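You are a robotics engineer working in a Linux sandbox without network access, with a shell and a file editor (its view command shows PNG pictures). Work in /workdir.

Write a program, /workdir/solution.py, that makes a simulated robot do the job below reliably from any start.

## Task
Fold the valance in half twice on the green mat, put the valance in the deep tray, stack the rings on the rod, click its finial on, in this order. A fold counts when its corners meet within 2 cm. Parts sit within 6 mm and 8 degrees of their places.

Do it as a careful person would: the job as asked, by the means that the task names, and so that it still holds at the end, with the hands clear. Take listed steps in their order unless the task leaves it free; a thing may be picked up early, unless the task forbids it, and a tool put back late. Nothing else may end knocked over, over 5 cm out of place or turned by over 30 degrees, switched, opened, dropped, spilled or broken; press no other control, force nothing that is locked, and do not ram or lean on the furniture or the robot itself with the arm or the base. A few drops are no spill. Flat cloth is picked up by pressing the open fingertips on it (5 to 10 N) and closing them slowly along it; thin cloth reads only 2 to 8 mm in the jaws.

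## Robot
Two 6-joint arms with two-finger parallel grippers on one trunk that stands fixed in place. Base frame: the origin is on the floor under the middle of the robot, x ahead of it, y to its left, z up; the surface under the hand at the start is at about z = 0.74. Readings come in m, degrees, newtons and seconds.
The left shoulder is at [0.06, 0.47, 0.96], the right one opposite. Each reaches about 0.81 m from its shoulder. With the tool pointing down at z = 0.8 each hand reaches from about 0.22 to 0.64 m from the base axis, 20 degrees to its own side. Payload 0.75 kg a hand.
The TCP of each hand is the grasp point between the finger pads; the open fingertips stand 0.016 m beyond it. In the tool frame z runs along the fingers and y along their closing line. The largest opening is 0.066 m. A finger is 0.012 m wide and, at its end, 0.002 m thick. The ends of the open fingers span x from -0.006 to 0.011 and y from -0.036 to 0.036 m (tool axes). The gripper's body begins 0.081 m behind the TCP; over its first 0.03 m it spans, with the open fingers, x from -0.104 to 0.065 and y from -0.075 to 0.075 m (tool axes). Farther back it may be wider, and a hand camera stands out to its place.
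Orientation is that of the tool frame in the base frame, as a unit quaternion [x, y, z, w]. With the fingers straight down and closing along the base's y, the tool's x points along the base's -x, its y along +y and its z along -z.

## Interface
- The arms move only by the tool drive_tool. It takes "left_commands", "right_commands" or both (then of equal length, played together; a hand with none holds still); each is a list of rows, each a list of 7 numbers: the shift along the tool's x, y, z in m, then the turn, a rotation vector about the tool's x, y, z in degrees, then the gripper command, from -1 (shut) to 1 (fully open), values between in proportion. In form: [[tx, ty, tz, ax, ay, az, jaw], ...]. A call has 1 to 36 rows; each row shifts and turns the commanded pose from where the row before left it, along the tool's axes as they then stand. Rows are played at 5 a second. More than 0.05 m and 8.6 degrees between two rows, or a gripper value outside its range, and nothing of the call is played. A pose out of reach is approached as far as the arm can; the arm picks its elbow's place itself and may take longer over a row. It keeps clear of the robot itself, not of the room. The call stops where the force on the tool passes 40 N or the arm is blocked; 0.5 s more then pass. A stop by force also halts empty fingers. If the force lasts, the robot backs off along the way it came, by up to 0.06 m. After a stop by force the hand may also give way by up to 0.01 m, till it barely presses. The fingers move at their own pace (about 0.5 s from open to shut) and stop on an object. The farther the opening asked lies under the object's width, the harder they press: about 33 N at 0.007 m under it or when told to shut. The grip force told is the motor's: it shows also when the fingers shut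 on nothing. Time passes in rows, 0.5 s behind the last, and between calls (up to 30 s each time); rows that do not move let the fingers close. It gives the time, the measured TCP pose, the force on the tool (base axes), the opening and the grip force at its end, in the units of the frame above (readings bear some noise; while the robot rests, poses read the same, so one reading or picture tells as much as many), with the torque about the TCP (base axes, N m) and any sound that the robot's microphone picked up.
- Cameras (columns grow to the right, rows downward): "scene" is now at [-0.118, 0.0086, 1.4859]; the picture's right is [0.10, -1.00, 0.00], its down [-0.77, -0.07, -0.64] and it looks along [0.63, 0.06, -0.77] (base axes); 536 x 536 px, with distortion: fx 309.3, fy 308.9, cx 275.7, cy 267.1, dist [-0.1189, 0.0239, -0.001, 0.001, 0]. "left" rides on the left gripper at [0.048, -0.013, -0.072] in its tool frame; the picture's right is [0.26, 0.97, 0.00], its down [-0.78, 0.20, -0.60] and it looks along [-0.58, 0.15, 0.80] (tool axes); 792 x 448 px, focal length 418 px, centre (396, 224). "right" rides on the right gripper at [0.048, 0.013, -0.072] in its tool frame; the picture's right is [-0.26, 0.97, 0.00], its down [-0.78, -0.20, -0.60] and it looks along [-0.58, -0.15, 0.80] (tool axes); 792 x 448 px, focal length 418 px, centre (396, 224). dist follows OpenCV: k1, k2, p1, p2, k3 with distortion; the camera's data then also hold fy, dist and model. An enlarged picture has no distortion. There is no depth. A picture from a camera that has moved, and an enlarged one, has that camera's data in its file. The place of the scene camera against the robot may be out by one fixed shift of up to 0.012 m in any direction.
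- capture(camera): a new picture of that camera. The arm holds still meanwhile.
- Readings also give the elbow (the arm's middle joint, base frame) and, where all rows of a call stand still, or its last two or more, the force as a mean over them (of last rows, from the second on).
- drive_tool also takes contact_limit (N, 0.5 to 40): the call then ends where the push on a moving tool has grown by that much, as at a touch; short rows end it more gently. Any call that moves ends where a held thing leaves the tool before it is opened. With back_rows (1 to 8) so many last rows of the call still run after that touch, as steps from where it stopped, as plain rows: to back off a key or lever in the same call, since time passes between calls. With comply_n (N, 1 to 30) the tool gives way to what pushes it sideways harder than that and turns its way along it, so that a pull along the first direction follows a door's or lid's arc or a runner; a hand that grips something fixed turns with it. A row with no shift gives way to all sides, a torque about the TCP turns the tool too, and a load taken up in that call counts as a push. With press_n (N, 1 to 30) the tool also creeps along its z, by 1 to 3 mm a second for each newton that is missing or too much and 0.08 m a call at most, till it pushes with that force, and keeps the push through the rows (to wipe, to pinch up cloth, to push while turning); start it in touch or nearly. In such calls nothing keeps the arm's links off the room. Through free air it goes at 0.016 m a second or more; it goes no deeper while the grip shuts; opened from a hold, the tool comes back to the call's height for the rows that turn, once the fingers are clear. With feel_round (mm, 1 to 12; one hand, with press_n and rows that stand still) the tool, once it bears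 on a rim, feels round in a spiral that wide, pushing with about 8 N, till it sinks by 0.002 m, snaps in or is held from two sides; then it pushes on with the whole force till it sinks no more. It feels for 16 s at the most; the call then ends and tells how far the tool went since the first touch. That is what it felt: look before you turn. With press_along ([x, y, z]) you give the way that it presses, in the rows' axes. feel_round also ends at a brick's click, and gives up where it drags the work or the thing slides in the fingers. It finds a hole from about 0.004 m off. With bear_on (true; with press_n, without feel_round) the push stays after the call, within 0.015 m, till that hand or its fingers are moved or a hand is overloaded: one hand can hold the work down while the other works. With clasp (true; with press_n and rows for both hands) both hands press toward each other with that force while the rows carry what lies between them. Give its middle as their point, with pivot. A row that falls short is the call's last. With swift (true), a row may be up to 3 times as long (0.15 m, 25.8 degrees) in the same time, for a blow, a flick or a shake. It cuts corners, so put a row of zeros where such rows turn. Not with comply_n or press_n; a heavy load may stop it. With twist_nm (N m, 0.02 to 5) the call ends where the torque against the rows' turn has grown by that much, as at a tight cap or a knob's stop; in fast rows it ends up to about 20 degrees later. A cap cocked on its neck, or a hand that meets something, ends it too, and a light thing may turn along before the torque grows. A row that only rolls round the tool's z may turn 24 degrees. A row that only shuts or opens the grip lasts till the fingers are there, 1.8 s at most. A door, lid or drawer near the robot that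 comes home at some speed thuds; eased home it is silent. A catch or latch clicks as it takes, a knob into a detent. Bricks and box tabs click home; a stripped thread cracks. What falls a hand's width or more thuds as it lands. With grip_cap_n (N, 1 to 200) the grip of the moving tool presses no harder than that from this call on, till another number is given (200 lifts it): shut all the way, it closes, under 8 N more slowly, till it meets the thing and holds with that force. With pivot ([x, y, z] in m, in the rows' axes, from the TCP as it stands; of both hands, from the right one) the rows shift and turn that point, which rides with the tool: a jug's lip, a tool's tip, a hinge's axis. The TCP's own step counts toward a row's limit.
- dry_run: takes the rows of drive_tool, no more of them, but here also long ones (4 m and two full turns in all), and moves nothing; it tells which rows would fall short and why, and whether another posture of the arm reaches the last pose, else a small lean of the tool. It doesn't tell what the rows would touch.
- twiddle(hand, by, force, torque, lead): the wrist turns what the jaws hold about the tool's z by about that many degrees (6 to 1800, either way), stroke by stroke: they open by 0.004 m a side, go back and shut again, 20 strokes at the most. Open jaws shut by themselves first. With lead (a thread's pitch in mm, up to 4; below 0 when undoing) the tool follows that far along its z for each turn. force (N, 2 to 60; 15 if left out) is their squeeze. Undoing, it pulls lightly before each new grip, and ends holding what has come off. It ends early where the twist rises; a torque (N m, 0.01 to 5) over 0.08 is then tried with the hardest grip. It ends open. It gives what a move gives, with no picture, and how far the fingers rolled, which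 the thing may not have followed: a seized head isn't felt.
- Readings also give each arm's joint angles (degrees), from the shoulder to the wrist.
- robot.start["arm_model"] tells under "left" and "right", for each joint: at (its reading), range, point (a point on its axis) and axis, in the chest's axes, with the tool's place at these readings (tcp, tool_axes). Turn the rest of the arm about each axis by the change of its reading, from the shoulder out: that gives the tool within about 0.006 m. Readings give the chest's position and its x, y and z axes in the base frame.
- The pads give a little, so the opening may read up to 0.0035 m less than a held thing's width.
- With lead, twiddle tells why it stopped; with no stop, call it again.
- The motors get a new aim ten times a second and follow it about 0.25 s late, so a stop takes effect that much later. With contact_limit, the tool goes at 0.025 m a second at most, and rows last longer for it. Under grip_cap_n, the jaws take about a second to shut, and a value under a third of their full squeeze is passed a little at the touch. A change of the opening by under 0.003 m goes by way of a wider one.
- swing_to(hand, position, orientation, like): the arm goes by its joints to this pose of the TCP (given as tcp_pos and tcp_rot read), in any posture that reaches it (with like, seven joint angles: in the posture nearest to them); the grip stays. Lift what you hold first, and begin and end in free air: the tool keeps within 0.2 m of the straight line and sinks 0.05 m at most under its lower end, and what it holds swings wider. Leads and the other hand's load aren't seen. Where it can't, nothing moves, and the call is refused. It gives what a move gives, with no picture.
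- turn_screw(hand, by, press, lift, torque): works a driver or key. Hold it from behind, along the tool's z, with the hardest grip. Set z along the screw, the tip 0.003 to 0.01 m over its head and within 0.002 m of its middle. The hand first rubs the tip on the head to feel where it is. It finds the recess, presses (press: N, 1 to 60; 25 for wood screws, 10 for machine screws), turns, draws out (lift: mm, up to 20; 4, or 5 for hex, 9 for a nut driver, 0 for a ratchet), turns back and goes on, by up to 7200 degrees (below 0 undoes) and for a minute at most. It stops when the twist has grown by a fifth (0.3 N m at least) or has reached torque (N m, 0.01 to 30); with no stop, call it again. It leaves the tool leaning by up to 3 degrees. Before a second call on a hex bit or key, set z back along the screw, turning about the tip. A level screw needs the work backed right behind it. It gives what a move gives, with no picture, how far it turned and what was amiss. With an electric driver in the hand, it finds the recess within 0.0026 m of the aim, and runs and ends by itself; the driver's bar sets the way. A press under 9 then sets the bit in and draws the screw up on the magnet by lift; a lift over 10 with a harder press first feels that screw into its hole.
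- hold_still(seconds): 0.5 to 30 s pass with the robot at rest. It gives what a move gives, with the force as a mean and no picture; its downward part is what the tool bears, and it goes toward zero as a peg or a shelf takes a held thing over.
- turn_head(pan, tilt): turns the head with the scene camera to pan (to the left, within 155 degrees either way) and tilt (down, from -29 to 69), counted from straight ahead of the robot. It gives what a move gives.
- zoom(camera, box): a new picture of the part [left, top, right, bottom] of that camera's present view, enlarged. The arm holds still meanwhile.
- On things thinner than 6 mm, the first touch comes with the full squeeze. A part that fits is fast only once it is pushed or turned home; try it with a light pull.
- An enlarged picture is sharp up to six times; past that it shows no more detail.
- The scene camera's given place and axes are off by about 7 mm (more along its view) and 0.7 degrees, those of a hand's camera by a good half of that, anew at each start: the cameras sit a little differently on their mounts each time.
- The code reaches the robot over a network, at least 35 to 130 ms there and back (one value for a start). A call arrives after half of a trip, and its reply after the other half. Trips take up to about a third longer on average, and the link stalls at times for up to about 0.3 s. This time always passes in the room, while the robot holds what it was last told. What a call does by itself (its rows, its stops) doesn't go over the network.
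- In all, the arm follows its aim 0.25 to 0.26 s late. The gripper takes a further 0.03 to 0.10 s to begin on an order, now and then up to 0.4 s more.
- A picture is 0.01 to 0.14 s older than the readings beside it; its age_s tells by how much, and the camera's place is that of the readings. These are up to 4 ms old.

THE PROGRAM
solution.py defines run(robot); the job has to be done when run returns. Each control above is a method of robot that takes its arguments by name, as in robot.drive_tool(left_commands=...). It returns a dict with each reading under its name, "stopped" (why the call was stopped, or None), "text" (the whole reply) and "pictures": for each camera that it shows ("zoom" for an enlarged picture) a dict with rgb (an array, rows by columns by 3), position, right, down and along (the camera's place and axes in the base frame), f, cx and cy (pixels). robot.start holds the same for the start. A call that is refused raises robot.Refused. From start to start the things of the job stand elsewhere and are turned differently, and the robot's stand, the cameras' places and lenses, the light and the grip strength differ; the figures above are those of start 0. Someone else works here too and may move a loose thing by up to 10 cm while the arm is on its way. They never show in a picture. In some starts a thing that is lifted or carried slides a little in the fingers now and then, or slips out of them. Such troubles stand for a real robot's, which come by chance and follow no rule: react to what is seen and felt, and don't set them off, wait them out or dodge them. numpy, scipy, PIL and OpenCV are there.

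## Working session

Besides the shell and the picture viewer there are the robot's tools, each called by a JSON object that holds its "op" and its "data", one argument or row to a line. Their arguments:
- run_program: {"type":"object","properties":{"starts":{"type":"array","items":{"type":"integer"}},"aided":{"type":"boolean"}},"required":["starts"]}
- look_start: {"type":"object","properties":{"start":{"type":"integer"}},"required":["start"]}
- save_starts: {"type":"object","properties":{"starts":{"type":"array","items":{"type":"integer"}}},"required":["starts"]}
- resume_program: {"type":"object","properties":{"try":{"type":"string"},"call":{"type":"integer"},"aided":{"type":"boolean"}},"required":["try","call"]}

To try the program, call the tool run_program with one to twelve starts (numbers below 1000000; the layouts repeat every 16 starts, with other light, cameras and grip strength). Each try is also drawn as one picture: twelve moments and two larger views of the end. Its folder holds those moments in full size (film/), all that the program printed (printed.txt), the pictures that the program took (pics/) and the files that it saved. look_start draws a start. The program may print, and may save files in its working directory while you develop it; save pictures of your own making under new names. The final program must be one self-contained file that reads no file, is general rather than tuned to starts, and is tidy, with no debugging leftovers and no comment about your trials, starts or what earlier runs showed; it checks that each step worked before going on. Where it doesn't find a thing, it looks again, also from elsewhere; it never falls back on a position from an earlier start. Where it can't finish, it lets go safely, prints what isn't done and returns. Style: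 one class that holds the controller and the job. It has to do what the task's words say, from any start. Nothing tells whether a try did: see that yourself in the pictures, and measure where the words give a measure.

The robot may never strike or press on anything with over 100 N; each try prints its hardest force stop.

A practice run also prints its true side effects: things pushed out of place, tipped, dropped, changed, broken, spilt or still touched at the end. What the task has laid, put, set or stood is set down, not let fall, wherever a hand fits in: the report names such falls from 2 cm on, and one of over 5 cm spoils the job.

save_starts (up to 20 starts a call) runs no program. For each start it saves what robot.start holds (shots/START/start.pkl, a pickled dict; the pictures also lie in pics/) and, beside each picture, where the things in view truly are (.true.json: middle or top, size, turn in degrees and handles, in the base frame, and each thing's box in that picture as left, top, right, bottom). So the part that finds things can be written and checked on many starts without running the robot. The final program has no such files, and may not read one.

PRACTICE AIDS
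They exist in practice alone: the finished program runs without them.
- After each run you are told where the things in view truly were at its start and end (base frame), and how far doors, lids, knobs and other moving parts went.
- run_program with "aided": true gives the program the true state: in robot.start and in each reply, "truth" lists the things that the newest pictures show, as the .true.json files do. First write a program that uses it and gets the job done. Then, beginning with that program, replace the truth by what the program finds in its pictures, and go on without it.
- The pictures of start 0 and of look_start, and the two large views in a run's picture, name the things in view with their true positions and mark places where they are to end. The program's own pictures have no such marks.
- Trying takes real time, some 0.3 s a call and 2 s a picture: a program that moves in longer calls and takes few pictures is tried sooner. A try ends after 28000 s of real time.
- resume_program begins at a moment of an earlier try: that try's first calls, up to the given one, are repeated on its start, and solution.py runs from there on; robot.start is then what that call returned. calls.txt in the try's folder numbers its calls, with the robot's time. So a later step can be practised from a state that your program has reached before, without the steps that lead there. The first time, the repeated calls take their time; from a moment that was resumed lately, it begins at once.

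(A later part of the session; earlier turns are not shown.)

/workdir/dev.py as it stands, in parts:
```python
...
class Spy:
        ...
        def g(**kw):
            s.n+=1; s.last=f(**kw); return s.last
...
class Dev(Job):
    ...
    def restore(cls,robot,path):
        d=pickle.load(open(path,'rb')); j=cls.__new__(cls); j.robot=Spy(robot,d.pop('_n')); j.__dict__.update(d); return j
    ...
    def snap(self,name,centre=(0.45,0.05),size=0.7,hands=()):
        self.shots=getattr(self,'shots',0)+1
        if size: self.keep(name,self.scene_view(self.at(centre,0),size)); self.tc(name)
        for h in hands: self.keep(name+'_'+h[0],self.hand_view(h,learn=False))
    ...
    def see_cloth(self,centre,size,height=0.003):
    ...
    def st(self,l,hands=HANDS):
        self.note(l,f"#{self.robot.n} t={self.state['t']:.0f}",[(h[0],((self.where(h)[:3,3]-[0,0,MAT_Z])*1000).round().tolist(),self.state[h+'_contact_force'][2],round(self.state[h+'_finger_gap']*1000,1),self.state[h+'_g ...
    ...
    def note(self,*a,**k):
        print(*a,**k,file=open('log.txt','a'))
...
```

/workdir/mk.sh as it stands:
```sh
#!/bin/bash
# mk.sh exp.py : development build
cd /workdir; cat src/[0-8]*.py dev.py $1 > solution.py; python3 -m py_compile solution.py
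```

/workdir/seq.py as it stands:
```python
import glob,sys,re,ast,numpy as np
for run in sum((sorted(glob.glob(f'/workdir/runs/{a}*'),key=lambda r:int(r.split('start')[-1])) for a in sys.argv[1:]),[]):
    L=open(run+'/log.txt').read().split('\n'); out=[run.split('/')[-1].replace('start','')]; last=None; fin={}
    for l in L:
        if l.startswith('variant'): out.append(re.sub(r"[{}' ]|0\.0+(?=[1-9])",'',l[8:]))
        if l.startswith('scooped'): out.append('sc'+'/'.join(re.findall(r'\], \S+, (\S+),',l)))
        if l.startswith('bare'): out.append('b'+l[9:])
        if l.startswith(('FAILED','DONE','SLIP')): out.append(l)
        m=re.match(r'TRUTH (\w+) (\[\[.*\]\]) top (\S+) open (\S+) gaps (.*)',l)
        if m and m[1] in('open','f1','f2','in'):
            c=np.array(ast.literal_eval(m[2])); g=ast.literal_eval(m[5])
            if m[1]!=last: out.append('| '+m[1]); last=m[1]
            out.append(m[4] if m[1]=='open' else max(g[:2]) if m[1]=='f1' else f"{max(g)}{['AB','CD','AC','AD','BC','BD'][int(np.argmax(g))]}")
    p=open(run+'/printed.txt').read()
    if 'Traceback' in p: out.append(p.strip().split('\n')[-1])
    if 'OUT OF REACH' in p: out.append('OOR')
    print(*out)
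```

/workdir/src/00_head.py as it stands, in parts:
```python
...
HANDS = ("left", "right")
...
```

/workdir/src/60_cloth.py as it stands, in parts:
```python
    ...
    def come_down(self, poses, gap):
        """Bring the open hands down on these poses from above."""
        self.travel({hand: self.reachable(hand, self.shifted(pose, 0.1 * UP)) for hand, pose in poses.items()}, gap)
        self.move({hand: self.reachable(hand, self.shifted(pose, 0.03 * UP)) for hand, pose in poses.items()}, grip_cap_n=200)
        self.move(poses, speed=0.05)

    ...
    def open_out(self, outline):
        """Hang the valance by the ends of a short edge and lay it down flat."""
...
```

{"op": "run_program", "data": {
  "starts": [424,425,426,427,428,429,430,431,432,433,434,435],
  "aided": true
}}

```text
start 424: the program ran to its end; ended at 266 s after 155 calls; force stops 0; side effects: none; picture: runs/099_start424/film.png
truly, at the start (base frame, m): valance middle [0.434, 0.011, 0.746], its own corners [[0.379, -0.011, 0.742], [0.331, -0.235, 0.745], [0.425, 0.037, 0.754], [0.553, 0.255, 0.742]], 60% lying open; green mat top [0.612, 0.019, 0.74], turned -90.0 degrees; order tray top [0.408, -0.383, 0.745], turned -94.0 degrees; curtain ring rod middle [0.54, 0.323, 0.785], turned 154.0 degrees; curtain ring middle [0.257, 0.482, 0.745], turned 117.0 degrees; curtain ring middle [0.287, 0.323, 0.75], turned -134.0 degrees; curtain ring middle [0.357, 0.378, 0.75], turned -92.0 degrees; curtain ring middle [0.295, 0.394, 0.75], turned -119.0 degrees; curtain ring middle [0.587, 0.468, 0.745], turned -23.0 degrees; ball finial middle [0.404, 0.302, 0.76], turned -78.0 degrees; curtain ring tray middle [0.354, 0.343, 0.744], turned -92.0 degrees; deep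 tray middle [0.408, -0.383, 0.755], turned -94.0 degrees
truly, at the end (base frame, m): valance middle [0.413, -0.394, 0.749], its own corners [[0.3, -0.307, 0.746], [0.309, -0.306, 0.749], [0.296, -0.305, 0.748], [0.31, -0.308, 0.759]], 26% lying open; green mat top [0.612, 0.019, 0.74], turned -90.0 degrees; order tray top [0.407, -0.382, 0.745], turned -94.0 degrees; curtain ring rod middle [0.54, 0.323, 0.785], turned 154.0 degrees; curtain ring middle [0.257, 0.482, 0.745], turned 117.0 degrees; curtain ring middle [0.287, 0.323, 0.75], turned -134.0 degrees; curtain ring middle [0.357, 0.378, 0.75], turned -92.0 degrees; curtain ring middle [0.295, 0.394, 0.75], turned -119.0 degrees; curtain ring middle [0.587, 0.468, 0.745], turned -23.0 degrees; ball finial middle [0.404, 0.302, 0.76], turned -78.0 degrees; curtain ring tray middle [0.354, 0.343, 0.744], turned -92.0 degrees; deep tray middle [0.407, -0.382, 0.755], turned -94.0 degrees; bobbin case middle [0.35, -0.62, 0.747], turned -90.0 degrees; hem guide middle [0.275, -0.664, 0.748], turned -90.0 degrees; bobbin cover middle [0.445, -0.625, 0.758], turned -90.0 degrees; wound bobbin middle [0.35, -0.69, 0.746], turned -90.0 degrees

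start 425: the program ran to its end; ended at 312 s after 183 calls; force stops 0; side effects: none; picture: runs/099_start425/film.png
truly, at the start (base frame, m): valance middle [0.434, 0.011, 0.746], its own corners [[0.379, -0.011, 0.742], [0.331, -0.235, 0.745], [0.425, 0.037, 0.754], [0.553, 0.255, 0.742]], 60% lying open; green mat top [0.612, 0.019, 0.74], turned -90.0 degrees; order tray top [0.433, -0.38, 0.745], turned -98.0 degrees; curtain ring rod middle [0.514, 0.314, 0.785], turned -89.0 degrees; curtain ring middle [0.412, 0.452, 0.745], turned -120.0 degrees; curtain ring middle [0.328, 0.283, 0.75], turned 123.0 degrees; curtain ring middle [0.358, 0.569, 0.745], turned 171.0 degrees; curtain ring middle [0.52, 0.408, 0.745], turned -6.0 degrees; curtain ring middle [0.613, 0.26, 0.745], turned -108.0 degrees; ball finial middle [0.257, 0.308, 0.76], turned -91.0 degrees; curtain ring tray middle [0.341, 0.322, 0.744], turned -94.0 degrees; deep tray middle [0.433, -0.38, 0.755], turned -98.0 degrees
truly, at the end (base frame, m): valance middle [0.44, -0.388, 0.749], its own corners [[0.327, -0.299, 0.746], [0.337, -0.293, 0.749], [0.337, -0.287, 0.749], [0.334, -0.303, 0.754]], 27% lying open; green mat top [0.612, 0.019, 0.74], turned -90.0 degrees; order tray top [0.433, -0.379, 0.745], turned -99.0 degrees; curtain ring rod middle [0.514, 0.314, 0.785], turned -89.0 degrees; curtain ring middle [0.412, 0.452, 0.745], turned -120.0 degrees; curtain ring middle [0.328, 0.283, 0.75], turned 123.0 degrees; curtain ring middle [0.358, 0.569, 0.745], turned 171.0 degrees; curtain ring middle [0.52, 0.408, 0.745], turned -6.0 degrees; curtain ring middle [0.613, 0.26, 0.745], turned -108.0 degrees; ball finial middle [0.257, 0.308, 0.76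], turned -91.0 degrees; curtain ring tray middle [0.341, 0.322, 0.744], turned -94.0 degrees; deep tray middle [0.433, -0.379, 0.755], turned -99.0 degrees; bobbin case middle [0.35, -0.62, 0.747], turned -90.0 degrees; hem guide middle [0.275, -0.664, 0.748], turned -90.0 degrees; bobbin cover middle [0.445, -0.625, 0.758], turned -90.0 degrees; wound bobbin middle [0.35, -0.69, 0.746], turned -90.0 degrees

start 426: the program ran to its end; ended at 269 s after 162 calls; force stops 0; side effects: none; picture: runs/099_start426/film.png
truly, at the start (base frame, m): valance middle [0.433, 0.112, 0.746], its own corners [[0.379, 0.089, 0.742], [0.331, -0.134, 0.745], [0.425, 0.138, 0.754], [0.553, 0.355, 0.742]], 60% lying open; green mat top [0.612, 0.119, 0.74], turned -90.0 degrees; order tray top [0.423, -0.28, 0.745], turned -83.0 degrees; curtain ring rod middle [0.515, 0.41, 0.785], turned -90.0 degrees; curtain ring middle [0.393, 0.452, 0.75], turned -167.0 degrees; curtain ring middle [0.272, 0.369, 0.75], turned -84.0 degrees; curtain ring middle [0.336, 0.447, 0.75], turned -84.0 degrees; curtain ring middle [0.271, 0.567, 0.745], turned 139.0 degrees; curtain ring middle [0.544, 0.495, 0.745], turned -46.0 degrees; ball finial middle [0.446, 0.615, 0.755], turned -19.0 degrees; curtain ring tray middle [0.338, 0.412, 0.744], turned -84.0 degrees; deep tray middle [0.423, -0.28, 0.755], turned -83.0 degrees
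truly, at the end (base frame, m): valance middle [0.428, -0.289, 0.749], its own corners [[0.295, -0.235, 0.747], [0.302, -0.232, 0.749], [0.3, -0.225, 0.751], [0.306, -0.228, 0.753]], 26% lying open; green mat top [0.612, 0.119, 0.74], turned -90.0 degrees; order tray top [0.426, -0.286, 0.745], turned -83.0 degrees; curtain ring rod middle [0.515, 0.41, 0.785], turned -90.0 degrees; curtain ring middle [0.393, 0.452, 0.75], turned -167.0 degrees; curtain ring middle [0.272, 0.369, 0.75], turned -84.0 degrees; curtain ring middle [0.336, 0.447, 0.75], turned -84.0 degrees; curtain ring middle [0.271, 0.567, 0.745], turned 139.0 degrees; curtain ring middle [0.544, 0.495, 0.745], turned -46.0 degrees; ball finial middle [0.446, 0.615, 0.755], turned -19.0 degrees; curtain ring tray middle [0.338, 0.412, 0.744], turned -84.0 degrees; hem guide middle [0.275, -0.564, 0.748], turned -90.0 degrees; bobbin case middle [0.35, -0.52, 0.747], turned -90.0 degrees; wound bobbin middle [0.35, -0.59, 0.746], turned -90.0 degrees; bobbin cover middle [0.445, -0.525, 0.758], turned -90.0 degrees; guide thumb nut middle [0.27, -0.655, 0.745], turned -90.0 degrees

start 427: the program ran to its end; ended at 61 s after 51 calls; force stops 0; side effects: none; picture: runs/099_start427/film.png
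truly, at the start (base frame, m): valance middle [0.434, 0.011, 0.746], its own corners [[0.379, -0.011, 0.742], [0.331, -0.235, 0.745], [0.425, 0.037, 0.754], [0.553, 0.255, 0.742]], 60% lying open; green mat top [0.612, 0.019, 0.74], turned -90.0 degrees; order tray top [0.428, -0.372, 0.745], turned -94.0 degrees; curtain ring rod middle [0.569, 0.324, 0.785], turned 2.0 degrees; curtain ring middle [0.308, 0.503, 0.745], turned 86.0 degrees; curtain ring middle [0.259, 0.285, 0.75], turned -83.0 degrees; curtain ring middle [0.252, 0.367, 0.75], turned 97.0 degrees; curtain ring middle [0.482, 0.349, 0.745], turned 53.0 degrees; curtain ring middle [0.546, 0.498, 0.745], turned -42.0 degrees; ball finial middle [0.325, 0.295, 0.76], turned -115.0 degrees; curtain ring tray middle [0.324, 0.329, 0.744], turned -83.0 degrees
truly, at the end (base frame, m): valance middle [0.438, 0.112, 0.756], its own corners [[0.288, 0.027, 0.741], [0.353, 0.11, 0.741], [0.636, 0.172, 0.745], [0.503, 0.241, 0.741]], 23% lying open; green mat top [0.612, 0.019, 0.74], turned -90.0 degrees; order tray top [0.428, -0.372, 0.745], turned -94.0 degrees; curtain ring rod middle [0.569, 0.324, 0.785], turned 2.0 degrees; curtain ring middle [0.308, 0.503, 0.745], turned 86.0 degrees; curtain ring middle [0.259, 0.285, 0.75], turned -83.0 degrees; curtain ring middle [0.252, 0.367, 0.75], turned 97.0 degrees; curtain ring middle [0.482, 0.349, 0.745], turned 53.0 degrees; curtain ring middle [0.546, 0.498, 0.745], turned -42.0 degrees; ball finial middle [0.325, 0.295, 0.76], turned -115.0 degrees; curtain ring tray middle [0.324, 0.329, 0.744], turned -83.0 degrees; deep tray middle [0.428, -0.372, 0.755], turned -94.0 degrees
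OUT OF REACH 39
OUT OF REACH 42
OUT OF REACH 43
Not done: fold the valance twice, put the valance in the deep tray, stack the rings on the rod, click the finial on (it found no way there; nothing moved).

start 428: the program ran to its end; ended at 252 s after 134 calls; force stops 0; side effects: none; picture: runs/099_start428/film.png
truly, at the start (base frame, m): valance middle [0.434, 0.011, 0.746], its own corners [[0.379, -0.011, 0.742], [0.331, -0.235, 0.745], [0.425, 0.037, 0.754], [0.553, 0.255, 0.742]], 60% lying open; green mat top [0.612, 0.019, 0.74], turned -90.0 degrees; order tray top [0.443, -0.374, 0.745], turned -93.0 degrees; curtain ring rod middle [0.564, 0.403, 0.785], turned -23.0 degrees; curtain ring middle [0.34, 0.377, 0.75], turned -72.0 degrees; curtain ring middle [0.371, 0.544, 0.745], turned -168.0 degrees; curtain ring middle [0.493, 0.271, 0.745], turned -88.0 degrees; curtain ring middle [0.276, 0.366, 0.75], turned 33.0 degrees; curtain ring middle [0.32, 0.465, 0.745], turned 135.0 degrees; ball finial middle [0.408, 0.304, 0.76], turned -81.0 degrees; curtain ring tray middle [0.331, 0.327, 0.744], turned -81.0 degrees; deep tray middle [0.443, -0.374, 0.755], turned -93.0 degrees
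truly, at the end (base frame, m): valance middle [0.445, -0.388, 0.749], its own corners [[0.327, -0.307, 0.746], [0.338, -0.304, 0.748], [0.331, -0.297, 0.75], [0.335, -0.306, 0.754]], 26% lying open; green mat top [0.612, 0.019, 0.74], turned -90.0 degrees; order tray top [0.44, -0.376, 0.745], turned -93.0 degrees; curtain ring rod middle [0.564, 0.403, 0.785], turned -23.0 degrees; curtain ring middle [0.34, 0.377, 0.75], turned -72.0 degrees; curtain ring middle [0.371, 0.544, 0.745], turned -168.0 degrees; curtain ring middle [0.493, 0.271, 0.745], turned -88.0 degrees; curtain ring middle [0.276, 0.366, 0.75], turned 33.0 degrees; curtain ring middle [0.32, 0.465, 0.745], turned 135.0 degrees; ball finial middle [0.408, 0.304, 0.76], turned -81.0 degrees; curtain ring tray middle [0.331, 0.327, 0.744], turned -81.0 degrees; deep tray middle [0.44, -0.376, 0.755], turned -93.0 degrees; bobbin case middle [0.35, -0.62, 0.747], turned -90.0 degrees; hem guide middle [0.275, -0.664, 0.748], turned -90.0 degrees; bobbin cover middle [0.445, -0.625, 0.758], turned -90.0 degrees; wound bobbin middle [0.35, -0.69, 0.746], turned -90.0 degrees

start 429: the program ran to its end; ended at 276 s after 159 calls; force stops 0; side effects: none; picture: runs/099_start429/film.png
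truly, at the start (base frame, m): valance middle [0.433, 0.112, 0.746], its own corners [[0.379, 0.089, 0.742], [0.331, -0.134, 0.745], [0.425, 0.138, 0.754], [0.553, 0.355, 0.742]], 60% lying open; green mat top [0.612, 0.119, 0.74], turned -90.0 degrees; order tray top [0.385, -0.279, 0.745], turned -94.0 degrees; curtain ring rod middle [0.517, 0.483, 0.785], turned -1.0 degrees; curtain ring middle [0.392, 0.601, 0.745], turned 141.0 degrees; curtain ring middle [0.273, 0.375, 0.75], turned -85.0 degrees; curtain ring middle [0.422, 0.373, 0.75], turned 163.0 degrees; curtain ring middle [0.622, 0.488, 0.745], turned -118.0 degrees; curtain ring middle [0.531, 0.392, 0.745], turned -131.0 degrees; ball finial middle [0.282, 0.553, 0.755], turned -98.0 degrees; curtain ring tray middle [0.34, 0.416, 0.744], turned -85.0 degrees; deep tray middle [0.385, -0.279, 0.755], turned -94.0 degrees
truly, at the end (base frame, m): valance middle [0.389, -0.282, 0.748], its own corners [[0.272, -0.195, 0.746], [0.279, -0.194, 0.75], [0.283, -0.185, 0.75], [0.279, -0.201, 0.754]], 26% lying open; green mat top [0.612, 0.119, 0.74], turned -90.0 degrees; order tray top [0.385, -0.28, 0.745], turned -94.0 degrees; curtain ring rod middle [0.517, 0.483, 0.785], turned -1.0 degrees; curtain ring middle [0.392, 0.601, 0.745], turned 141.0 degrees; curtain ring middle [0.273, 0.375, 0.75], turned -85.0 degrees; curtain ring middle [0.422, 0.373, 0.75], turned 163.0 degrees; curtain ring middle [0.622, 0.488, 0.745], turned -118.0 degrees; curtain ring middle [0.531, 0.392, 0.745], turned -131.0 degrees; ball finial middle [0.282, 0.553, 0.755], turned -98.0 degrees; curtain ring tray middle [0.34, 0.416, 0.744], turned -85.0 degrees; hem guide middle [0.275, -0.564, 0.748], turned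 -90.0 degrees; bobbin case middle [0.35, -0.52, 0.747], turned -90.0 degrees; wound bobbin middle [0.35, -0.59, 0.746], turned -90.0 degrees; bobbin cover middle [0.445, -0.525, 0.758], turned -90.0 degrees; deep tray middle [0.385, -0.28, 0.755], turned -94.0 degrees

start 430: the program ran to its end; ended at 305 s after 179 calls; force stops 0; side effects: none; picture: runs/099_start430/film.png
truly, at the start (base frame, m): valance middle [0.434, 0.011, 0.746], its own corners [[0.379, -0.011, 0.742], [0.331, -0.235, 0.745], [0.425, 0.037, 0.754], [0.553, 0.255, 0.742]], 60% lying open; green mat top [0.612, 0.019, 0.74], turned -90.0 degrees; order tray top [0.446, -0.391, 0.745], turned -81.0 degrees; curtain ring rod middle [0.626, 0.327, 0.785], turned -22.0 degrees; curtain ring middle [0.261, 0.346, 0.75], turned -89.0 degrees; curtain ring middle [0.406, 0.343, 0.75], turned 44.0 degrees; curtain ring middle [0.512, 0.278, 0.745], turned -179.0 degrees; curtain ring middle [0.495, 0.364, 0.745], turned 14.0 degrees; curtain ring middle [0.397, 0.484, 0.745], turned -44.0 degrees; ball finial middle [0.253, 0.275, 0.76], turned 163.0 degrees; curtain ring tray middle [0.331, 0.313, 0.744], turned -89.0 degrees
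truly, at the end (base frame, m): valance middle [0.448, -0.385, 0.749], its own corners [[0.318, -0.325, 0.746], [0.325, -0.32, 0.748], [0.325, -0.312, 0.748], [0.322, -0.331, 0.753]], 27% lying open; green mat top [0.612, 0.019, 0.74], turned -90.0 degrees; order tray top [0.445, -0.391, 0.745], turned -82.0 degrees; curtain ring rod middle [0.626, 0.327, 0.785], turned -22.0 degrees; curtain ring middle [0.261, 0.346, 0.75], turned -89.0 degrees; curtain ring middle [0.406, 0.343, 0.75], turned 44.0 degrees; curtain ring middle [0.512, 0.278, 0.745], turned -179.0 degrees; curtain ring middle [0.495, 0.364, 0.745], turned 14.0 degrees; curtain ring middle [0.397, 0.484, 0.745], turned -44.0 degrees; ball finial middle [0.253, 0.275, 0.76], turned 163.0 degrees; curtain ring tray middle [0.331, 0.313, 0.744], turned -89.0 degrees; deep tray middle [0.445, -0.391, 0.755], turned -82.0 degrees; bobbin case middle [0.35, -0.62, 0.747], turned -90.0 degrees; hem guide middle [0.275, -0.664, 0.748], turned -90.0 degrees; bobbin cover middle [0.445, -0.625, 0.758], turned -90.0 degrees; wound bobbin middle [0.35, -0.69, 0.746], turned -90.0 degrees
Not done: the corners of the valance lie 2.0 cm apart in the tray.

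start 431: the program ran to its end; ended at 279 s after 162 calls; force stops 0; side effects: none; picture: runs/099_start431/film.png
truly, at the start (base frame, m): valance middle [0.415, 0.013, 0.746], its own corners [[0.36, -0.009, 0.742], [0.313, -0.233, 0.745], [0.407, 0.04, 0.755], [0.532, 0.258, 0.742]], 60% lying open; green mat top [0.612, 0.019, 0.74], turned -90.0 degrees; order tray top [0.387, -0.39, 0.745], turned -88.0 degrees; curtain ring rod middle [0.521, 0.307, 0.785], turned -87.0 degrees; curtain ring middle [0.317, 0.298, 0.75], turned -21.0 degrees; curtain ring middle [0.247, 0.295, 0.75], turned -88.0 degrees; curtain ring middle [0.382, 0.31, 0.75], turned -12.0 degrees; curtain ring middle [0.479, 0.386, 0.745], turned -172.0 degrees; curtain ring middle [0.613, 0.345, 0.745], turned 119.0 degrees; ball finial middle [0.379, 0.488, 0.755], turned -105.0 degrees; curtain ring tray middle [0.315, 0.333, 0.744], turned -88.0 degrees; deep tray middle [0.387, -0.39, 0.755], turned -88.0 degrees
truly, at the end (base frame, m): valance middle [0.391, -0.405, 0.748], its own corners [[0.263, -0.345, 0.746], [0.269, -0.339, 0.748], [0.268, -0.331, 0.749], [0.268, -0.341, 0.753]], 26% lying open; green mat top [0.612, 0.019, 0.74], turned -90.0 degrees; order tray top [0.388, -0.395, 0.745], turned -88.0 degrees; curtain ring rod middle [0.521, 0.307, 0.785], turned -87.0 degrees; curtain ring middle [0.317, 0.298, 0.75], turned -21.0 degrees; curtain ring middle [0.247, 0.295, 0.75], turned -88.0 degrees; curtain ring middle [0.382, 0.31, 0.75], turned -12.0 degrees; curtain ring middle [0.479, 0.386, 0.745], turned -172.0 degrees; curtain ring middle [0.613, 0.345, 0.745], turned 119.0 degrees; ball finial middle [0.379, 0.488, 0.755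], turned -105.0 degrees; curtain ring tray middle [0.315, 0.333, 0.744], turned -88.0 degrees; deep tray middle [0.388, -0.395, 0.755], turned -88.0 degrees; bobbin case middle [0.35, -0.62, 0.747], turned -90.0 degrees; hem guide middle [0.275, -0.664, 0.748], turned -90.0 degrees; bobbin cover middle [0.445, -0.625, 0.758], turned -90.0 degrees; wound bobbin middle [0.35, -0.69, 0.746], turned -90.0 degrees

start 432: the program ran to its end; ended at 318 s after 200 calls; force stops 0; side effects: none; picture: runs/099_start432/film.png
truly, at the start (base frame, m): valance middle [0.434, 0.061, 0.746], its own corners [[0.379, 0.039, 0.742], [0.331, -0.185, 0.745], [0.425, 0.087, 0.754], [0.553, 0.305, 0.742]], 60% lying open; green mat top [0.612, 0.069, 0.74], turned -90.0 degrees; order tray top [0.427, -0.34, 0.745], turned -102.0 degrees; curtain ring rod middle [0.562, 0.37, 0.785], turned -88.0 degrees; curtain ring middle [0.291, 0.534, 0.745], turned 118.0 degrees; curtain ring middle [0.272, 0.398, 0.75], turned 27.0 degrees; curtain ring middle [0.337, 0.41, 0.75], turned -87.0 degrees; curtain ring middle [0.424, 0.552, 0.745], turned 167.0 degrees; curtain ring middle [0.554, 0.462, 0.745], turned -69.0 degrees; ball finial middle [0.478, 0.454, 0.755], turned -60.0 degrees; curtain ring tray middle [0.337, 0.375, 0.744], turned -87.0 degrees; deep tray middle [0.427, -0.34, 0.755], turned -102.0 degrees
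truly, at the end (base frame, m): valance middle [0.425, -0.347, 0.749], its own corners [[0.316, -0.253, 0.746], [0.322, -0.25, 0.75], [0.329, -0.242, 0.75], [0.323, -0.259, 0.752]], 27% lying open; green mat top [0.612, 0.069, 0.74], turned -90.0 degrees; order tray top [0.427, -0.341, 0.745], turned -102.0 degrees; curtain ring rod middle [0.562, 0.37, 0.785], turned -88.0 degrees; curtain ring middle [0.291, 0.534, 0.745], turned 118.0 degrees; curtain ring middle [0.272, 0.398, 0.75], turned 27.0 degrees; curtain ring middle [0.337, 0.41, 0.75], turned -87.0 degrees; curtain ring middle [0.424, 0.552, 0.745], turned 167.0 degrees; curtain ring middle [0.554, 0.462, 0.745], turned -69.0 degrees; ball finial middle [0.478, 0.454, 0.755], turned -60.0 degrees; curtain ring tray middle [0.337, 0.375, 0.744], turned -87.0 degrees; hem guide middle [0.275, -0.614, 0.748], turned -90.0 degrees; bobbin case middle [0.35, -0.57, 0.747], turned -90.0 degrees; deep tray middle [0.427, -0.341, 0.755], turned -102.0 degrees; wound bobbin middle [0.35, -0.64, 0.746], turned -90.0 degrees; bobbin cover middle [0.445, -0.575, 0.758], turned -90.0 degrees
Not done: the corners of the valance lie 2.4 cm apart in the tray.

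start 433: the program ran to its end; ended at 238 s after 137 calls; force stops 0; side effects: none; picture: runs/099_start433/film.png
truly, at the start (base frame, m): valance middle [0.434, 0.011, 0.746], its own corners [[0.379, -0.011, 0.742], [0.331, -0.235, 0.745], [0.425, 0.037, 0.754], [0.553, 0.255, 0.742]], 60% lying open; green mat top [0.612, 0.019, 0.74], turned -90.0 degrees; order tray top [0.424, -0.368, 0.745], turned -87.0 degrees; curtain ring rod middle [0.518, 0.31, 0.785], turned -88.0 degrees; curtain ring middle [0.314, 0.291, 0.75], turned 15.0 degrees; curtain ring middle [0.425, 0.269, 0.75], turned -77.0 degrees; curtain ring middle [0.403, 0.347, 0.75], turned -133.0 degrees; curtain ring middle [0.417, 0.468, 0.745], turned -103.0 degrees; curtain ring middle [0.626, 0.293, 0.745], turned 119.0 degrees; ball finial middle [0.306, 0.545, 0.755], turned 1.0 degrees; curtain ring tray middle [0.35, 0.316, 0.744], turned -91.0 degrees
truly, at the end (base frame, m): valance middle [0.428, -0.371, 0.749], its own corners [[0.303, -0.294, 0.746], [0.311, -0.294, 0.75], [0.314, -0.286, 0.75], [0.314, -0.301, 0.754]], 27% lying open; green mat top [0.612, 0.019, 0.74], turned -90.0 degrees; order tray top [0.42, -0.367, 0.745], turned -88.0 degrees; curtain ring rod middle [0.518, 0.31, 0.785], turned -88.0 degrees; curtain ring middle [0.314, 0.291, 0.75], turned 15.0 degrees; curtain ring middle [0.425, 0.269, 0.75], turned -77.0 degrees; curtain ring middle [0.403, 0.347, 0.75], turned -133.0 degrees; curtain ring middle [0.417, 0.468, 0.745], turned -103.0 degrees; curtain ring middle [0.626, 0.293, 0.745], turned 119.0 degrees; ball finial middle [0.306, 0.545, 0.755], turned 1.0 degrees; curtain ring tray middle [0.35, 0.316, 0.744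], turned -91.0 degrees; deep tray middle [0.42, -0.367, 0.755], turned -88.0 degrees; bobbin case middle [0.35, -0.62, 0.747], turned -90.0 degrees; hem guide middle [0.275, -0.664, 0.748], turned -90.0 degrees; bobbin cover middle [0.445, -0.625, 0.758], turned -90.0 degrees; wound bobbin middle [0.35, -0.69, 0.746], turned -90.0 degrees

start 434: the program ran to its end; ended at 226 s after 124 calls; force stops 0; side effects: none; picture: runs/099_start434/film.png
truly, at the start (base frame, m): valance middle [0.434, 0.012, 0.746], its own corners [[0.379, -0.011, 0.742], [0.331, -0.234, 0.745], [0.425, 0.038, 0.754], [0.553, 0.255, 0.742]], 60% lying open; green mat top [0.612, 0.019, 0.74], turned -90.0 degrees; order tray top [0.403, -0.368, 0.745], turned -88.0 degrees; curtain ring rod middle [0.515, 0.31, 0.785], turned -90.0 degrees; curtain ring middle [0.314, 0.296, 0.75], turned 159.0 degrees; curtain ring middle [0.361, 0.484, 0.745], turned -103.0 degrees; curtain ring middle [0.489, 0.515, 0.745], turned -98.0 degrees; curtain ring middle [0.4, 0.371, 0.75], turned 6.0 degrees; curtain ring middle [0.564, 0.398, 0.745], turned 35.0 degrees; ball finial middle [0.256, 0.357, 0.76], turned 80.0 degrees; curtain ring tray middle [0.333, 0.324, 0.744], turned -88.0 degrees; deep tray middle [0.403, -0.368, 0.755], turned -88.0 degrees
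truly, at the end (base frame, m): valance middle [0.409, -0.379, 0.749], its own corners [[0.281, -0.31, 0.746], [0.288, -0.309, 0.748], [0.288, -0.301, 0.75], [0.292, -0.308, 0.754]], 26% lying open; green mat top [0.612, 0.019, 0.74], turned -90.0 degrees; order tray top [0.406, -0.37, 0.745], turned -88.0 degrees; curtain ring rod middle [0.515, 0.31, 0.785], turned -90.0 degrees; curtain ring middle [0.314, 0.296, 0.75], turned 159.0 degrees; curtain ring middle [0.361, 0.484, 0.745], turned -103.0 degrees; curtain ring middle [0.489, 0.515, 0.745], turned -98.0 degrees; curtain ring middle [0.4, 0.371, 0.75], turned 6.0 degrees; curtain ring middle [0.564, 0.398, 0.745], turned 35.0 degrees; ball finial middle [0.256, 0.357, 0.76], turned 80.0 degrees; curtain ring tray middle [0.333, 0.324, 0.744], turned -88.0 degrees; deep tray middle [0.406, -0.37, 0.755], turned -88.0 degrees; bobbin case middle [0.35, -0.62, 0.747], turned -90.0 degrees; hem guide middle [0.275, -0.664, 0.748], turned -90.0 degrees; bobbin cover middle [0.445, -0.625, 0.758], turned -90.0 degrees; wound bobbin middle [0.35, -0.69, 0.746], turned -90.0 degrees

start 435: the program ran to its end; ended at 276 s after 158 calls; force stops 0; side effects: none; picture: runs/099_start435/film.png
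truly, at the start (base frame, m): valance middle [0.434, 0.011, 0.746], its own corners [[0.379, -0.011, 0.742], [0.331, -0.235, 0.745], [0.425, 0.037, 0.754], [0.553, 0.255, 0.742]], 60% lying open; green mat top [0.612, 0.019, 0.74], turned -90.0 degrees; order tray top [0.405, -0.377, 0.745], turned -94.0 degrees; curtain ring rod middle [0.578, 0.329, 0.785], turned 2.0 degrees; curtain ring middle [0.475, 0.334, 0.745], turned -103.0 degrees; curtain ring middle [0.293, 0.354, 0.75], turned -135.0 degrees; curtain ring middle [0.377, 0.345, 0.75], turned 83.0 degrees; curtain ring middle [0.345, 0.507, 0.745], turned -121.0 degrees; curtain ring middle [0.486, 0.406, 0.745], turned -55.0 degrees; ball finial middle [0.347, 0.269, 0.76], turned -165.0 degrees; curtain ring tray middle [0.328, 0.318, 0.744], turned -85.0 degrees; deep tray middle [0.405, -0.377, 0.755], turned -94.0 degrees
truly, at the end (base frame, m): valance middle [0.419, -0.38, 0.748], its own corners [[0.303, -0.289, 0.746], [0.309, -0.29, 0.748], [0.315, -0.285, 0.749], [0.311, -0.3, 0.753]], 27% lying open; green mat top [0.612, 0.019, 0.74], turned -90.0 degrees; order tray top [0.411, -0.378, 0.745], turned -94.0 degrees; curtain ring rod middle [0.578, 0.329, 0.785], turned 2.0 degrees; curtain ring middle [0.475, 0.334, 0.745], turned -103.0 degrees; curtain ring middle [0.293, 0.354, 0.75], turned -135.0 degrees; curtain ring middle [0.377, 0.345, 0.75], turned 83.0 degrees; curtain ring middle [0.345, 0.507, 0.745], turned -121.0 degrees; curtain ring middle [0.486, 0.406, 0.745], turned -55.0 degrees; ball finial middle [0.347, 0.269, 0.76], turned -165.0 degrees; curtain ring tray middle [0.328, 0.318, 0.744], turned -85.0 degrees; deep tray middle [0.411, -0.378, 0.755], turned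 -94.0 degrees; bobbin case middle [0.35, -0.62, 0.747], turned -90.0 degrees; hem guide middle [0.275, -0.664, 0.748], turned -90.0 degrees; bobbin cover middle [0.445, -0.625, 0.758], turned -90.0 degrees; wound bobbin middle [0.35, -0.69, 0.746], turned -90.0 degrees
```

```bash
cd /workdir; python3 st2.py 099; python3 seq.py 099 | cut -c1-220
```

```text
         f1 B-A D-C       | dressed          | f2 B C D less A          | dressed                  | tray                     | dressed
099_424     1  17  -3 -20 |   8   5   5 -10 |   6   5  -1  10  16   7 |   6   6  -6   7   9   3 |  10   2   2   8  17   6 |   9   3  -5   2  10   0
099_425     1  11  -2 -15 |   4   5   4  -9 |   9  11   7  15  19  12 |   9   9   7  14  10   7 |   9   7   9  14  18   7 |   9   7   8  13   7  -4
099_426     1  13  -8 -18 |   6   4  -2  -7 |   9  16   4  20  10  16 |  10  27   6  32  12  34 |   8   2   7   9  14   8 |   8   2   7   9  12   5
099_427     .   .   .   . |   .   .   .   . |   .   .   .   .   .   . |   .   .   .   .   .   . |   .   .   .   .   .   . |   .   .   .   .   .   .
099_428     3  11  -2 -15 |   6   7   2 -12 |  10  11   4  16  17  12 |  10  11  -2  13  11   9 |  11   3   4  10  16   7 |  11   3   4  10   7   2
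099_429     3  12  -1 -16 |   6   7   3  -9 |   8   3   4   8  16   5 |   8   4   4   9   8   2 |  10   3  13  14  17  -2 |   7   1  10  10   7  -5
099_430     4  13  -6 -15 |   6   7  -3 -10 |   6   5   3   9  12   4 |   7   5   4   9   8   3 |   8   3   9  10   7  -8 |   7   4   9  12   3  -7
099_431     2  16  -6 -19 |   9   4   2  -8 |   9   8   3  11  13   9 |   9   8   3  11   6   3 |   9   7   8  16  12  10 |   6   5   5  13   5   3
099_432     4  13  -5 -16 |   6   8   0 -10 |   3   4   2  10  11   6 |   3   4   3  10   6   5 |   4   2   9  12  18   6 |   6   4  11  13   9  -5
099_433     3  11  -5 -14 |   4   6  -3 -10 |   7   3   6   6  14   1 |   7   3   6   6  11   2 |   9   0  12   7  14  -5 |   9  -1  12   7  11  -8
099_434     4  11  -3 -17 |   7   4   3  -9 |   9   3   5   8  17   7 |   9   3   6   9  13   5 |   8   1   8   9  16   3 |   7   1   8   9  11   2
099_435     2  11  -4 -16 |   5   5   0  -9 |   8   5   7  11  19   7 |   7   5   7  12   8   0 |   8  -1  13   6  13 -11 |   6  -1  12   5   9 -11
median      3  12  -4 -16 |   6   5   2  -9 |   8   5   4  10  16   7 |   8   5   4  10   9   3 |   9   2   9  10  16   6 |   7   3   8  10   9  -4
mad         1   1   3   1 |   1   1   3   1 |   1   3   1   3   4   3 |   1   3   3   3   3   3 |   1   1   3   3   3   4 |   1   3   4   4   3   6
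099_424 | open 0.6 0.89 | f1 20 20 19 19 20 19 18 12 b3 | f2 22AD 22AD 18CD 18CD sc8.1/3.3 | in 23AD 23AD 18CD DONE
099_425 | open 0.6 0.99 | f1 16 16 12 b3 | f2 26AD 26AD 16AC 16AC 16AC 15AC 16AC 16AC sc5.3/7.0 | in 22AD 22AD 17AC 17AC 18AC 17CD 19CD 18CD DONE
099_426 | open 0.6 0.99 | f1 20 20 16 8 b | f2 21AC 21AC 20AC 20AC 20AC 25AC 27AC 36AD 36AD sc6.5/4.4 | in 17AD 17AD 14AD DONE
099_427 | open 0.6 SLIP 0.23 FAILED it found no way there; nothing moved OOR
099_428 | open 0.6 0.99 | f1 15 15 14 13 13 b3 | f2 23AD 23AD 17AD 17AD sc7.0/3.4 | in 21AD 21AD 12AB DONE
099_429 | open 0.6 0.93 | f1 16 16 10 b2 | f2 19AD 19AD 15AD 11AC 11AC sc5.3/5.1 | in 20AC 20AC 20CD 18AC 17AC 21AC 18AC 16CD DONE
099_430 | open 0.6 0.92 | f1 17 17 13 12 b1 | f2 17AD 17AD 13AD 13AD 13AD sc10.6/4.0 | in 19CD 19CD 18AC 18CD 18CD 19AC 19CD 21AC 21CD DONE
099_431 | open 0.6 0.9 | f1 20 20 20 19 19 18 10 b2 | f2 19AD 19AD 18AD 12AB 12AB sc7.8/4.8 | in 18AC 18AC 17AC 14AC DONE
099_432 | open 0.6 0.93 | f1 17 17 11 b2 | f2 15AD 15AD 14AD 17AD 15AD 16AD 12AC 11AC 11AC sc8.1/4.7 | in 21AD 21AD 16AC 15AC 16CD 17CD 19CD 18CD 18CD DONE
099_433 | open 0.6 0.92 | f1 16 16 12 12 b1 | f2 18AD 18AD 14AD 14AD sc4.2/4.2 | in 17AD 17AD 16AD 16CD DONE
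099_434 | open 0.6 0.91 | f1 18 18 12 11 b2 | f2 21AD 21AD 17AD 17AD sc8.0/4.1 | in 19AD 19AD 14AD DONE
099_435 | open 0.6 0.93 | f1 17 17 12 10 b3 | f2 23AD 23AD 13AC 15AC 14AC 14AC 14AC sc4.0/4.6 | in 19AD 19AD 16CD 17CD DONE
```

```bash
cd /workdir; cut -c1-330 runs/099_start427/log.txt | tail -22; sed -n 24,52p runs/099_start427/calls.txt | cut -c1-100
```

```text
CHECKPOINT choose_lane call 22 t 16.6
TRUTH open [[379, -3, 2], [331, -227, 5], [425, 45, 14], [553, 263, 2]] top 0.766 open 0.6 gaps [229, 253, 68, 318, 288, 538]
corners [[332.0, -229.0], [621.0, 16.0], [550.0, 262.0], [261.0, 47.0]]
CHECKPOINT foldsNone call 23 t 16.6
pinched #28 t=29 [('l', [454.0, 11.0, 3.0], 3.3, 7.3, 20.0), ('r', [356.0, -195.0, 1.0], 6.3, 10.5, 8.4)]
STOP #31 t=34 l n=8 at [404.5 154.5 335.1] err [ 104.5  -18.  -144.9] [ 10.2  -2.5 -18.3] F [-1.3, 0.3, -1.8] gap 2.1 6.4  stopped in row 5 (right hand): the held thing left the tool; the commanded pose is now the measured one
STOP #31 t=34 r n=8 at [324.5 -87.8 336.7] err [  24.5   14.7 -143.3] [-16.9   4.2 -18.5] F [1.7, 0.4, 0.7] gap 0.0 0.0  stopped in row 5 (right hand): the held thing left the tool; the commanded pose is now the measured one
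SLIP
TRUTH open [[288, 35, 1], [353, 118, 1], [636, 180, 5], [503, 249, 1]] top 0.801 open 0.23 gaps [105, 150, 377, 303, 290, 199]
corners [[356.0, -20.0], [653.0, 158.0], [502.0, 247.0], [286.0, 37.0]]
CHECKPOINT foldsNone_38 call 38 t 45.2
STOP #39 t=49 l n=17 at [308.4 122.7 139.1] err [-17.8  84.9  41.1] [0.6 0.3 6.8] F [1.5, -1.9, -0.7] gap 36.4 0.1  stopped in row 16 (left hand): the arm was blocked (arm near the other arm); the commanded pose is now the measured one
STOP #39 t=49 r n=17 at [331.9 -80.6 138.6] err [-24.8 -96.1  40.6] [ -0.7   0.1 -18.7] F [1.8, 1.2, -0.7] gap 36.0 0.0  stopped in row 16 (left hand): the arm was blocked (arm near the other arm); the commanded pose is now the measured one
    TEXT ['left hand out of reach, approached as far as the arm can: row 16 (row 16: the arm would meet the other arm; short by 0.012 m and 1.0 degrees)', 'right hand out of reach, approached as far as the arm can: row 16 (row 16: the arm would meet the other arm; short by 0.014 m and 2.0 degrees)']
STOP #42 t=52 l n=4 at [324.5 100.3  82.8] err [-1.7 62.5 54.8] [2.1 0.7 5.1] F [-3.0, 13.7, -3.3] gap 36.4 0.1 {'grip_cap_n': 200} 
STOP #42 t=52 r n=4 at [361.8 -48.2  87.4] err [  5.1 -63.7  59.4] [ -0.6  -0.  -11.3] F [-0.6, -13.0, 4.2] gap 36.0 0.0 {'grip_cap_n': 200} 
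    TEXT ['left hand out of reach, approached as far as the arm can: row 2 (row 2: the arm would meet the other arm; short by 0.007 m and 0.0 degrees)']
STOP #43 t=53 l n=11 at [325.6  99.8  82.3] err [-0.7 61.9 84.3] [2.  0.6 5.4] F [0.5, -0.7, -0.4] gap 36.4 0.1  stopped in row 1 (left hand): the arm was blocked (hand on the other arm); the commanded pose is now the measured one
STOP #43 t=53 r n=11 at [362.5 -47.7  87. ] err [  5.8 -63.2  89. ] [ -0.6   0.1 -11.6] F [-0.2, 0.4, 0.2] gap 36.0 0.1  stopped in row 1 (left hand): the arm was blocked (hand on the other arm); the commanded pose is now the measured one
    TEXT ['left hand out of reach, approached as far as the arm can: row 1 (row 1: the arm would meet the other arm; short by 0.007 m and 1.0 degrees)', 'right hand out of reach, approached as far as the arm can: row 1 (row 1: the arm would meet the other arm; short by 0.008 m and 1.0 degrees)']
pinched #45 t=56 [('l', [324.0, 99.0, 82.0], -0.4, 0.0, 20.1), ('r', [362.0, -47.0, 87.0], 0.3, 0.0, 20.1)]
FAILED it found no way there; nothing moved
24 21.9 s drive_tool
25 22.9 s drive_tool
26 24.1 s drive_tool
27 27.5 s drive_tool
28 28.7 s drive_tool
29 30.1 s drive_tool
30 32.0 s drive_tool
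31 33.6 s drive_tool
32 37.2 s drive_tool
33 38.4 s drive_tool
34 40.0 s drive_tool
35 40.9 s swing_to
36 41.7 s swing_to
37 45.2 s drive_tool
38 45.2 s zoom
39 49.2 s drive_tool
40 50.0 s swing_to
41 50.8 s swing_to
42 51.8 s drive_tool
43 52.6 s drive_tool
44 55.2 s drive_tool
45 56.4 s drive_tool
46 57.1 s drive_tool
47 57.9 s swing_to
48 59.3 s drive_tool
49 60.5 s drive_tool
```

View /workdir/runs/099_start427/film.png

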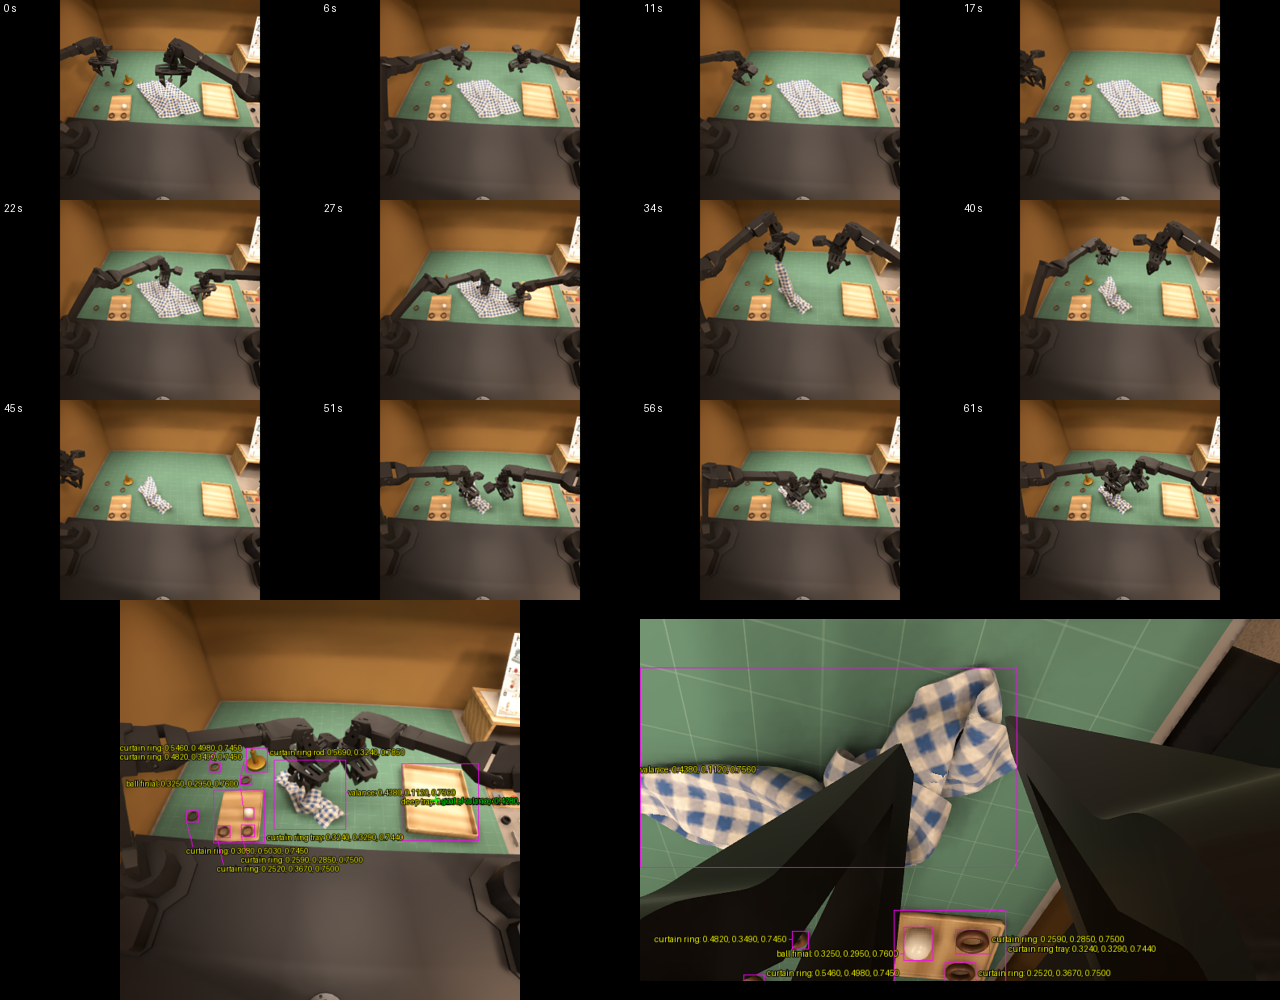

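```bash
cd /workdir; for f in $(grep -l -E 'left the tool|SLIP' runs/*/log.txt runs/*/printed.txt 2>/dev/null); do echo "$(dirname $f | cut -c6-) $(grep -m1 -B3 -E 'left the tool|SLIP' $f | grep -E 'pinched|scooped|left the tool' | sed -E 's/err .* gap/gap/; s/; the comm.*//' | cut -c1-140 | tr '\n' ' ')"; done | tail -22; python3 - <<'EOF'
import glob,ast,numpy as np
G=[]
for f in sorted(glob.glob('/workdir/runs/0[5-9]*/log.txt')):
    L=open(f).read()
    if 'calibrate' not in L: continue
    for l in L.split('\n'):
        if l.startswith('pinched'):
            p=ast.literal_eval(l[l.index('['):]); G.append((f.split('/')[-2],[q[3] for q in p],[q[4] for q in p],'SLIP' in L)); break
print(len(G),[g for g in G if max(g[1])>4])
EOF
```

```text
090_start414 STOP #93 t=171 l n=7 at [290.8  30.3   3.1] gap 10.8 10.6  stopped in row 7 (right hand): the held thing left the tool 
090_start415 STOP #27 t=28 l n=6 at [431.1   9.2   1.3] gap 3.4 0.0  stopped in row 6 (right hand): the held thing left the tool 
090_start417 STOP #86 t=155 l n=7 at [300.9  33.2   6.9] gap 7.6 3.4  stopped in row 7 (left hand): the held thing left the tool 
090_start418 STOP #27 t=28 l n=6 at [451.1   1.4   2.5] gap 2.6 1.0  stopped in row 6 (right hand): the held thing left the tool 
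090_start419 STOP #101 t=186 l n=3 at [293.4  25.1   1.7] gap 10.8 13.6 {'grip_cap_n': 12} stopped in row 1 (right hand): the held thing left the tool 
090_start423 STOP #41 t=58 l n=6 at [526.3 198.5   1. ] gap 3.2 0.6  stopped in row 6 (right hand): the held thing left the tool 
099_start424 STOP #27 t=28 l n=6 at [458.3   7.6   3.2] gap 2.6 0.8  stopped in row 6 (right hand): the held thing left the tool 
099_start425 STOP #121 t=216 l n=7 at [288.   30.2   9.4] gap 5.6 15.0  stopped in row 7 (left hand): the held thing left the tool 
099_start427 pinched #28 t=29 [('l', [454.0, 11.0, 3.0], 3.3, 7.3, 20.0), ('r', [356.0, -195.0, 1.0], 6.3, 10.5, 8.4)] STOP #31 t=34 l n=8 at [404.5 154.5 335.1] gap 2.1 6.4  stopped in row 5 (right hand): the held thing left the tool 
099_start428 STOP #107 t=199 l n=7 at [288.8  21.4   7.6] gap 7.4 14.4  stopped in row 7 (right hand): the held thing left the tool 
099_start431 STOP #27 t=28 l n=6 at [442.5  11.2   1.6] gap 14.2 0.1  stopped in row 4 (right hand): the held thing left the tool 
099_start432 STOP #27 t=27 l n=6 at [452.9  54.4   1.3] gap 3.1 0.7  stopped in row 6 (right hand): the held thing left the tool 
099_start433 STOP #27 t=32 l n=6 at [455.8   2.    3.2] gap 3.0 1.1  stopped in row 6 (right hand): the held thing left the tool 
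099_start435 STOP #27 t=34 l n=6 at [460.6   3.7   2.8] gap 2.9 0.6  stopped in row 6 (right hand): the held thing left the tool 
005_start0 #60 t=59 (6s) r n=6 at [ 346.7 -157.9    0.7] gap 23.0 0.0  stopped in row 3 (right hand): the held thing left the tool 
011_start0 #71 t=85 (5s) l n=6 at [294.9 175.4   1.1] gap 4.9 0.8  stopped in row 5 (left hand): the held thing left the tool 
023_start0 #54 t=89 (18s) l n=8 at [283.7 155.    1.5] gap 21.1 1.6  stopped in row 8 (right hand): the held thing left the tool 
024_start0 #58 t=89 (5s) l n=10 at [475.2  33.4  39.1] gap 2.2 9.7  stopped in row 4 (right hand): the held thing left the tool 
026_start0 #64 t=99 (8s) l n=10 at [483.8  31.8  46.6] gap 0.0 7.0  stopped in row 4 (left hand): the held thing left the tool 
027_start0 #58 t=94 (11s) l n=6 at [476.7  31.7   1.9] gap 2.7 3.4 {'grip_cap_n': 200} stopped in row 6 (right hand): the held thing left the tool 
029_start0 #78 t=124 (11s) r n=7 at [385.3 -38.8   4.6] gap 4.1 2.4  stopped in row 7 (right hand): the held thing left the tool 
036_start0 #86 t=141 (7s) l n=7 at [278.2  32.3   6.9] gap 5.7 2.5  stopped in row 7 (left hand): the held thing left the tool 
36 [('075_start306', [6.0, 2.7], [7.9, 7.4], True), ('075_start307', [2.5, 9.4], [7.8, 11.8], False), ('090_start423', [6.5, 2.5], [23.0, 7.9], False), ('099_start425', [9.5, 2.4], [10.6, 10.3], False), ('099_start427', [7.3, 10.5], [20.0, 8.4], True)]
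```

```bash
cd /workdir; grep -h -B2 -m1 SLIP runs/075_start306/log.txt | cut -c1-200; cat > e62.py <<'EOF'
class T(Dev):
    def pinch(self,poses,gap=0.04,tries=3):
        self.come_down(poses,gap); self.st('down')
        super().pinch(poses,gap,tries)
        self.snap('p',size=0,hands=HANDS)
    def carry(self,heading,stations,speed=0.12,rest=0):
        if len(stations)==1 and stations[0][2]>0.4 and stations[0][2]<0.49:
            self.st('before'); self.snap('c',(0.4,0.03),0.6,hands=['right'])
            for k in (0.25,0.5,0.75):
                super().carry(heading,[(0.4-0.1*k,self.lane,0.25+0.23*k)],speed); self.st('c'); self.note(self.state['left_contact_force'],self.state['right_contact_force'])
        super().carry(heading,stations,speed,rest); self.st('carried')
def run(robot):
    j=T.restore(robot,f'/workdir/runs/099_start427/ck_foldsNone.pkl')
    try: j.open_out(j.see_cloth((0.5,j.lane),0.7))
    except Slipped: j.snap('slip')
EOF
sed -i 's/        self.come_down(poses,gap); self.st(.down.)//' e62.py; ./mk.sh e62.py
```

```text
STOP #92 t=140 l n=4 at [492.5  32.6  39. ] err [  0.8  -2.4 -41. ] [ 0.6  0.8 -0.1] F [-0.9, 1.2, 1.1] gap 2.4 8.1  stopped in row 4 (right hand): the held thing left the tool; the commanded pose is 
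STOP #92 t=140 r n=4 at [269.8  53.9  40.1] err [  2.7   3.5 -39.9] [ 0.5  0.  -0.1] F [0.2, -0.3, 0.8] gap 0.0 0.1  stopped in row 4 (right hand): the held thing left the tool; the commanded pose is 
SLIP
```

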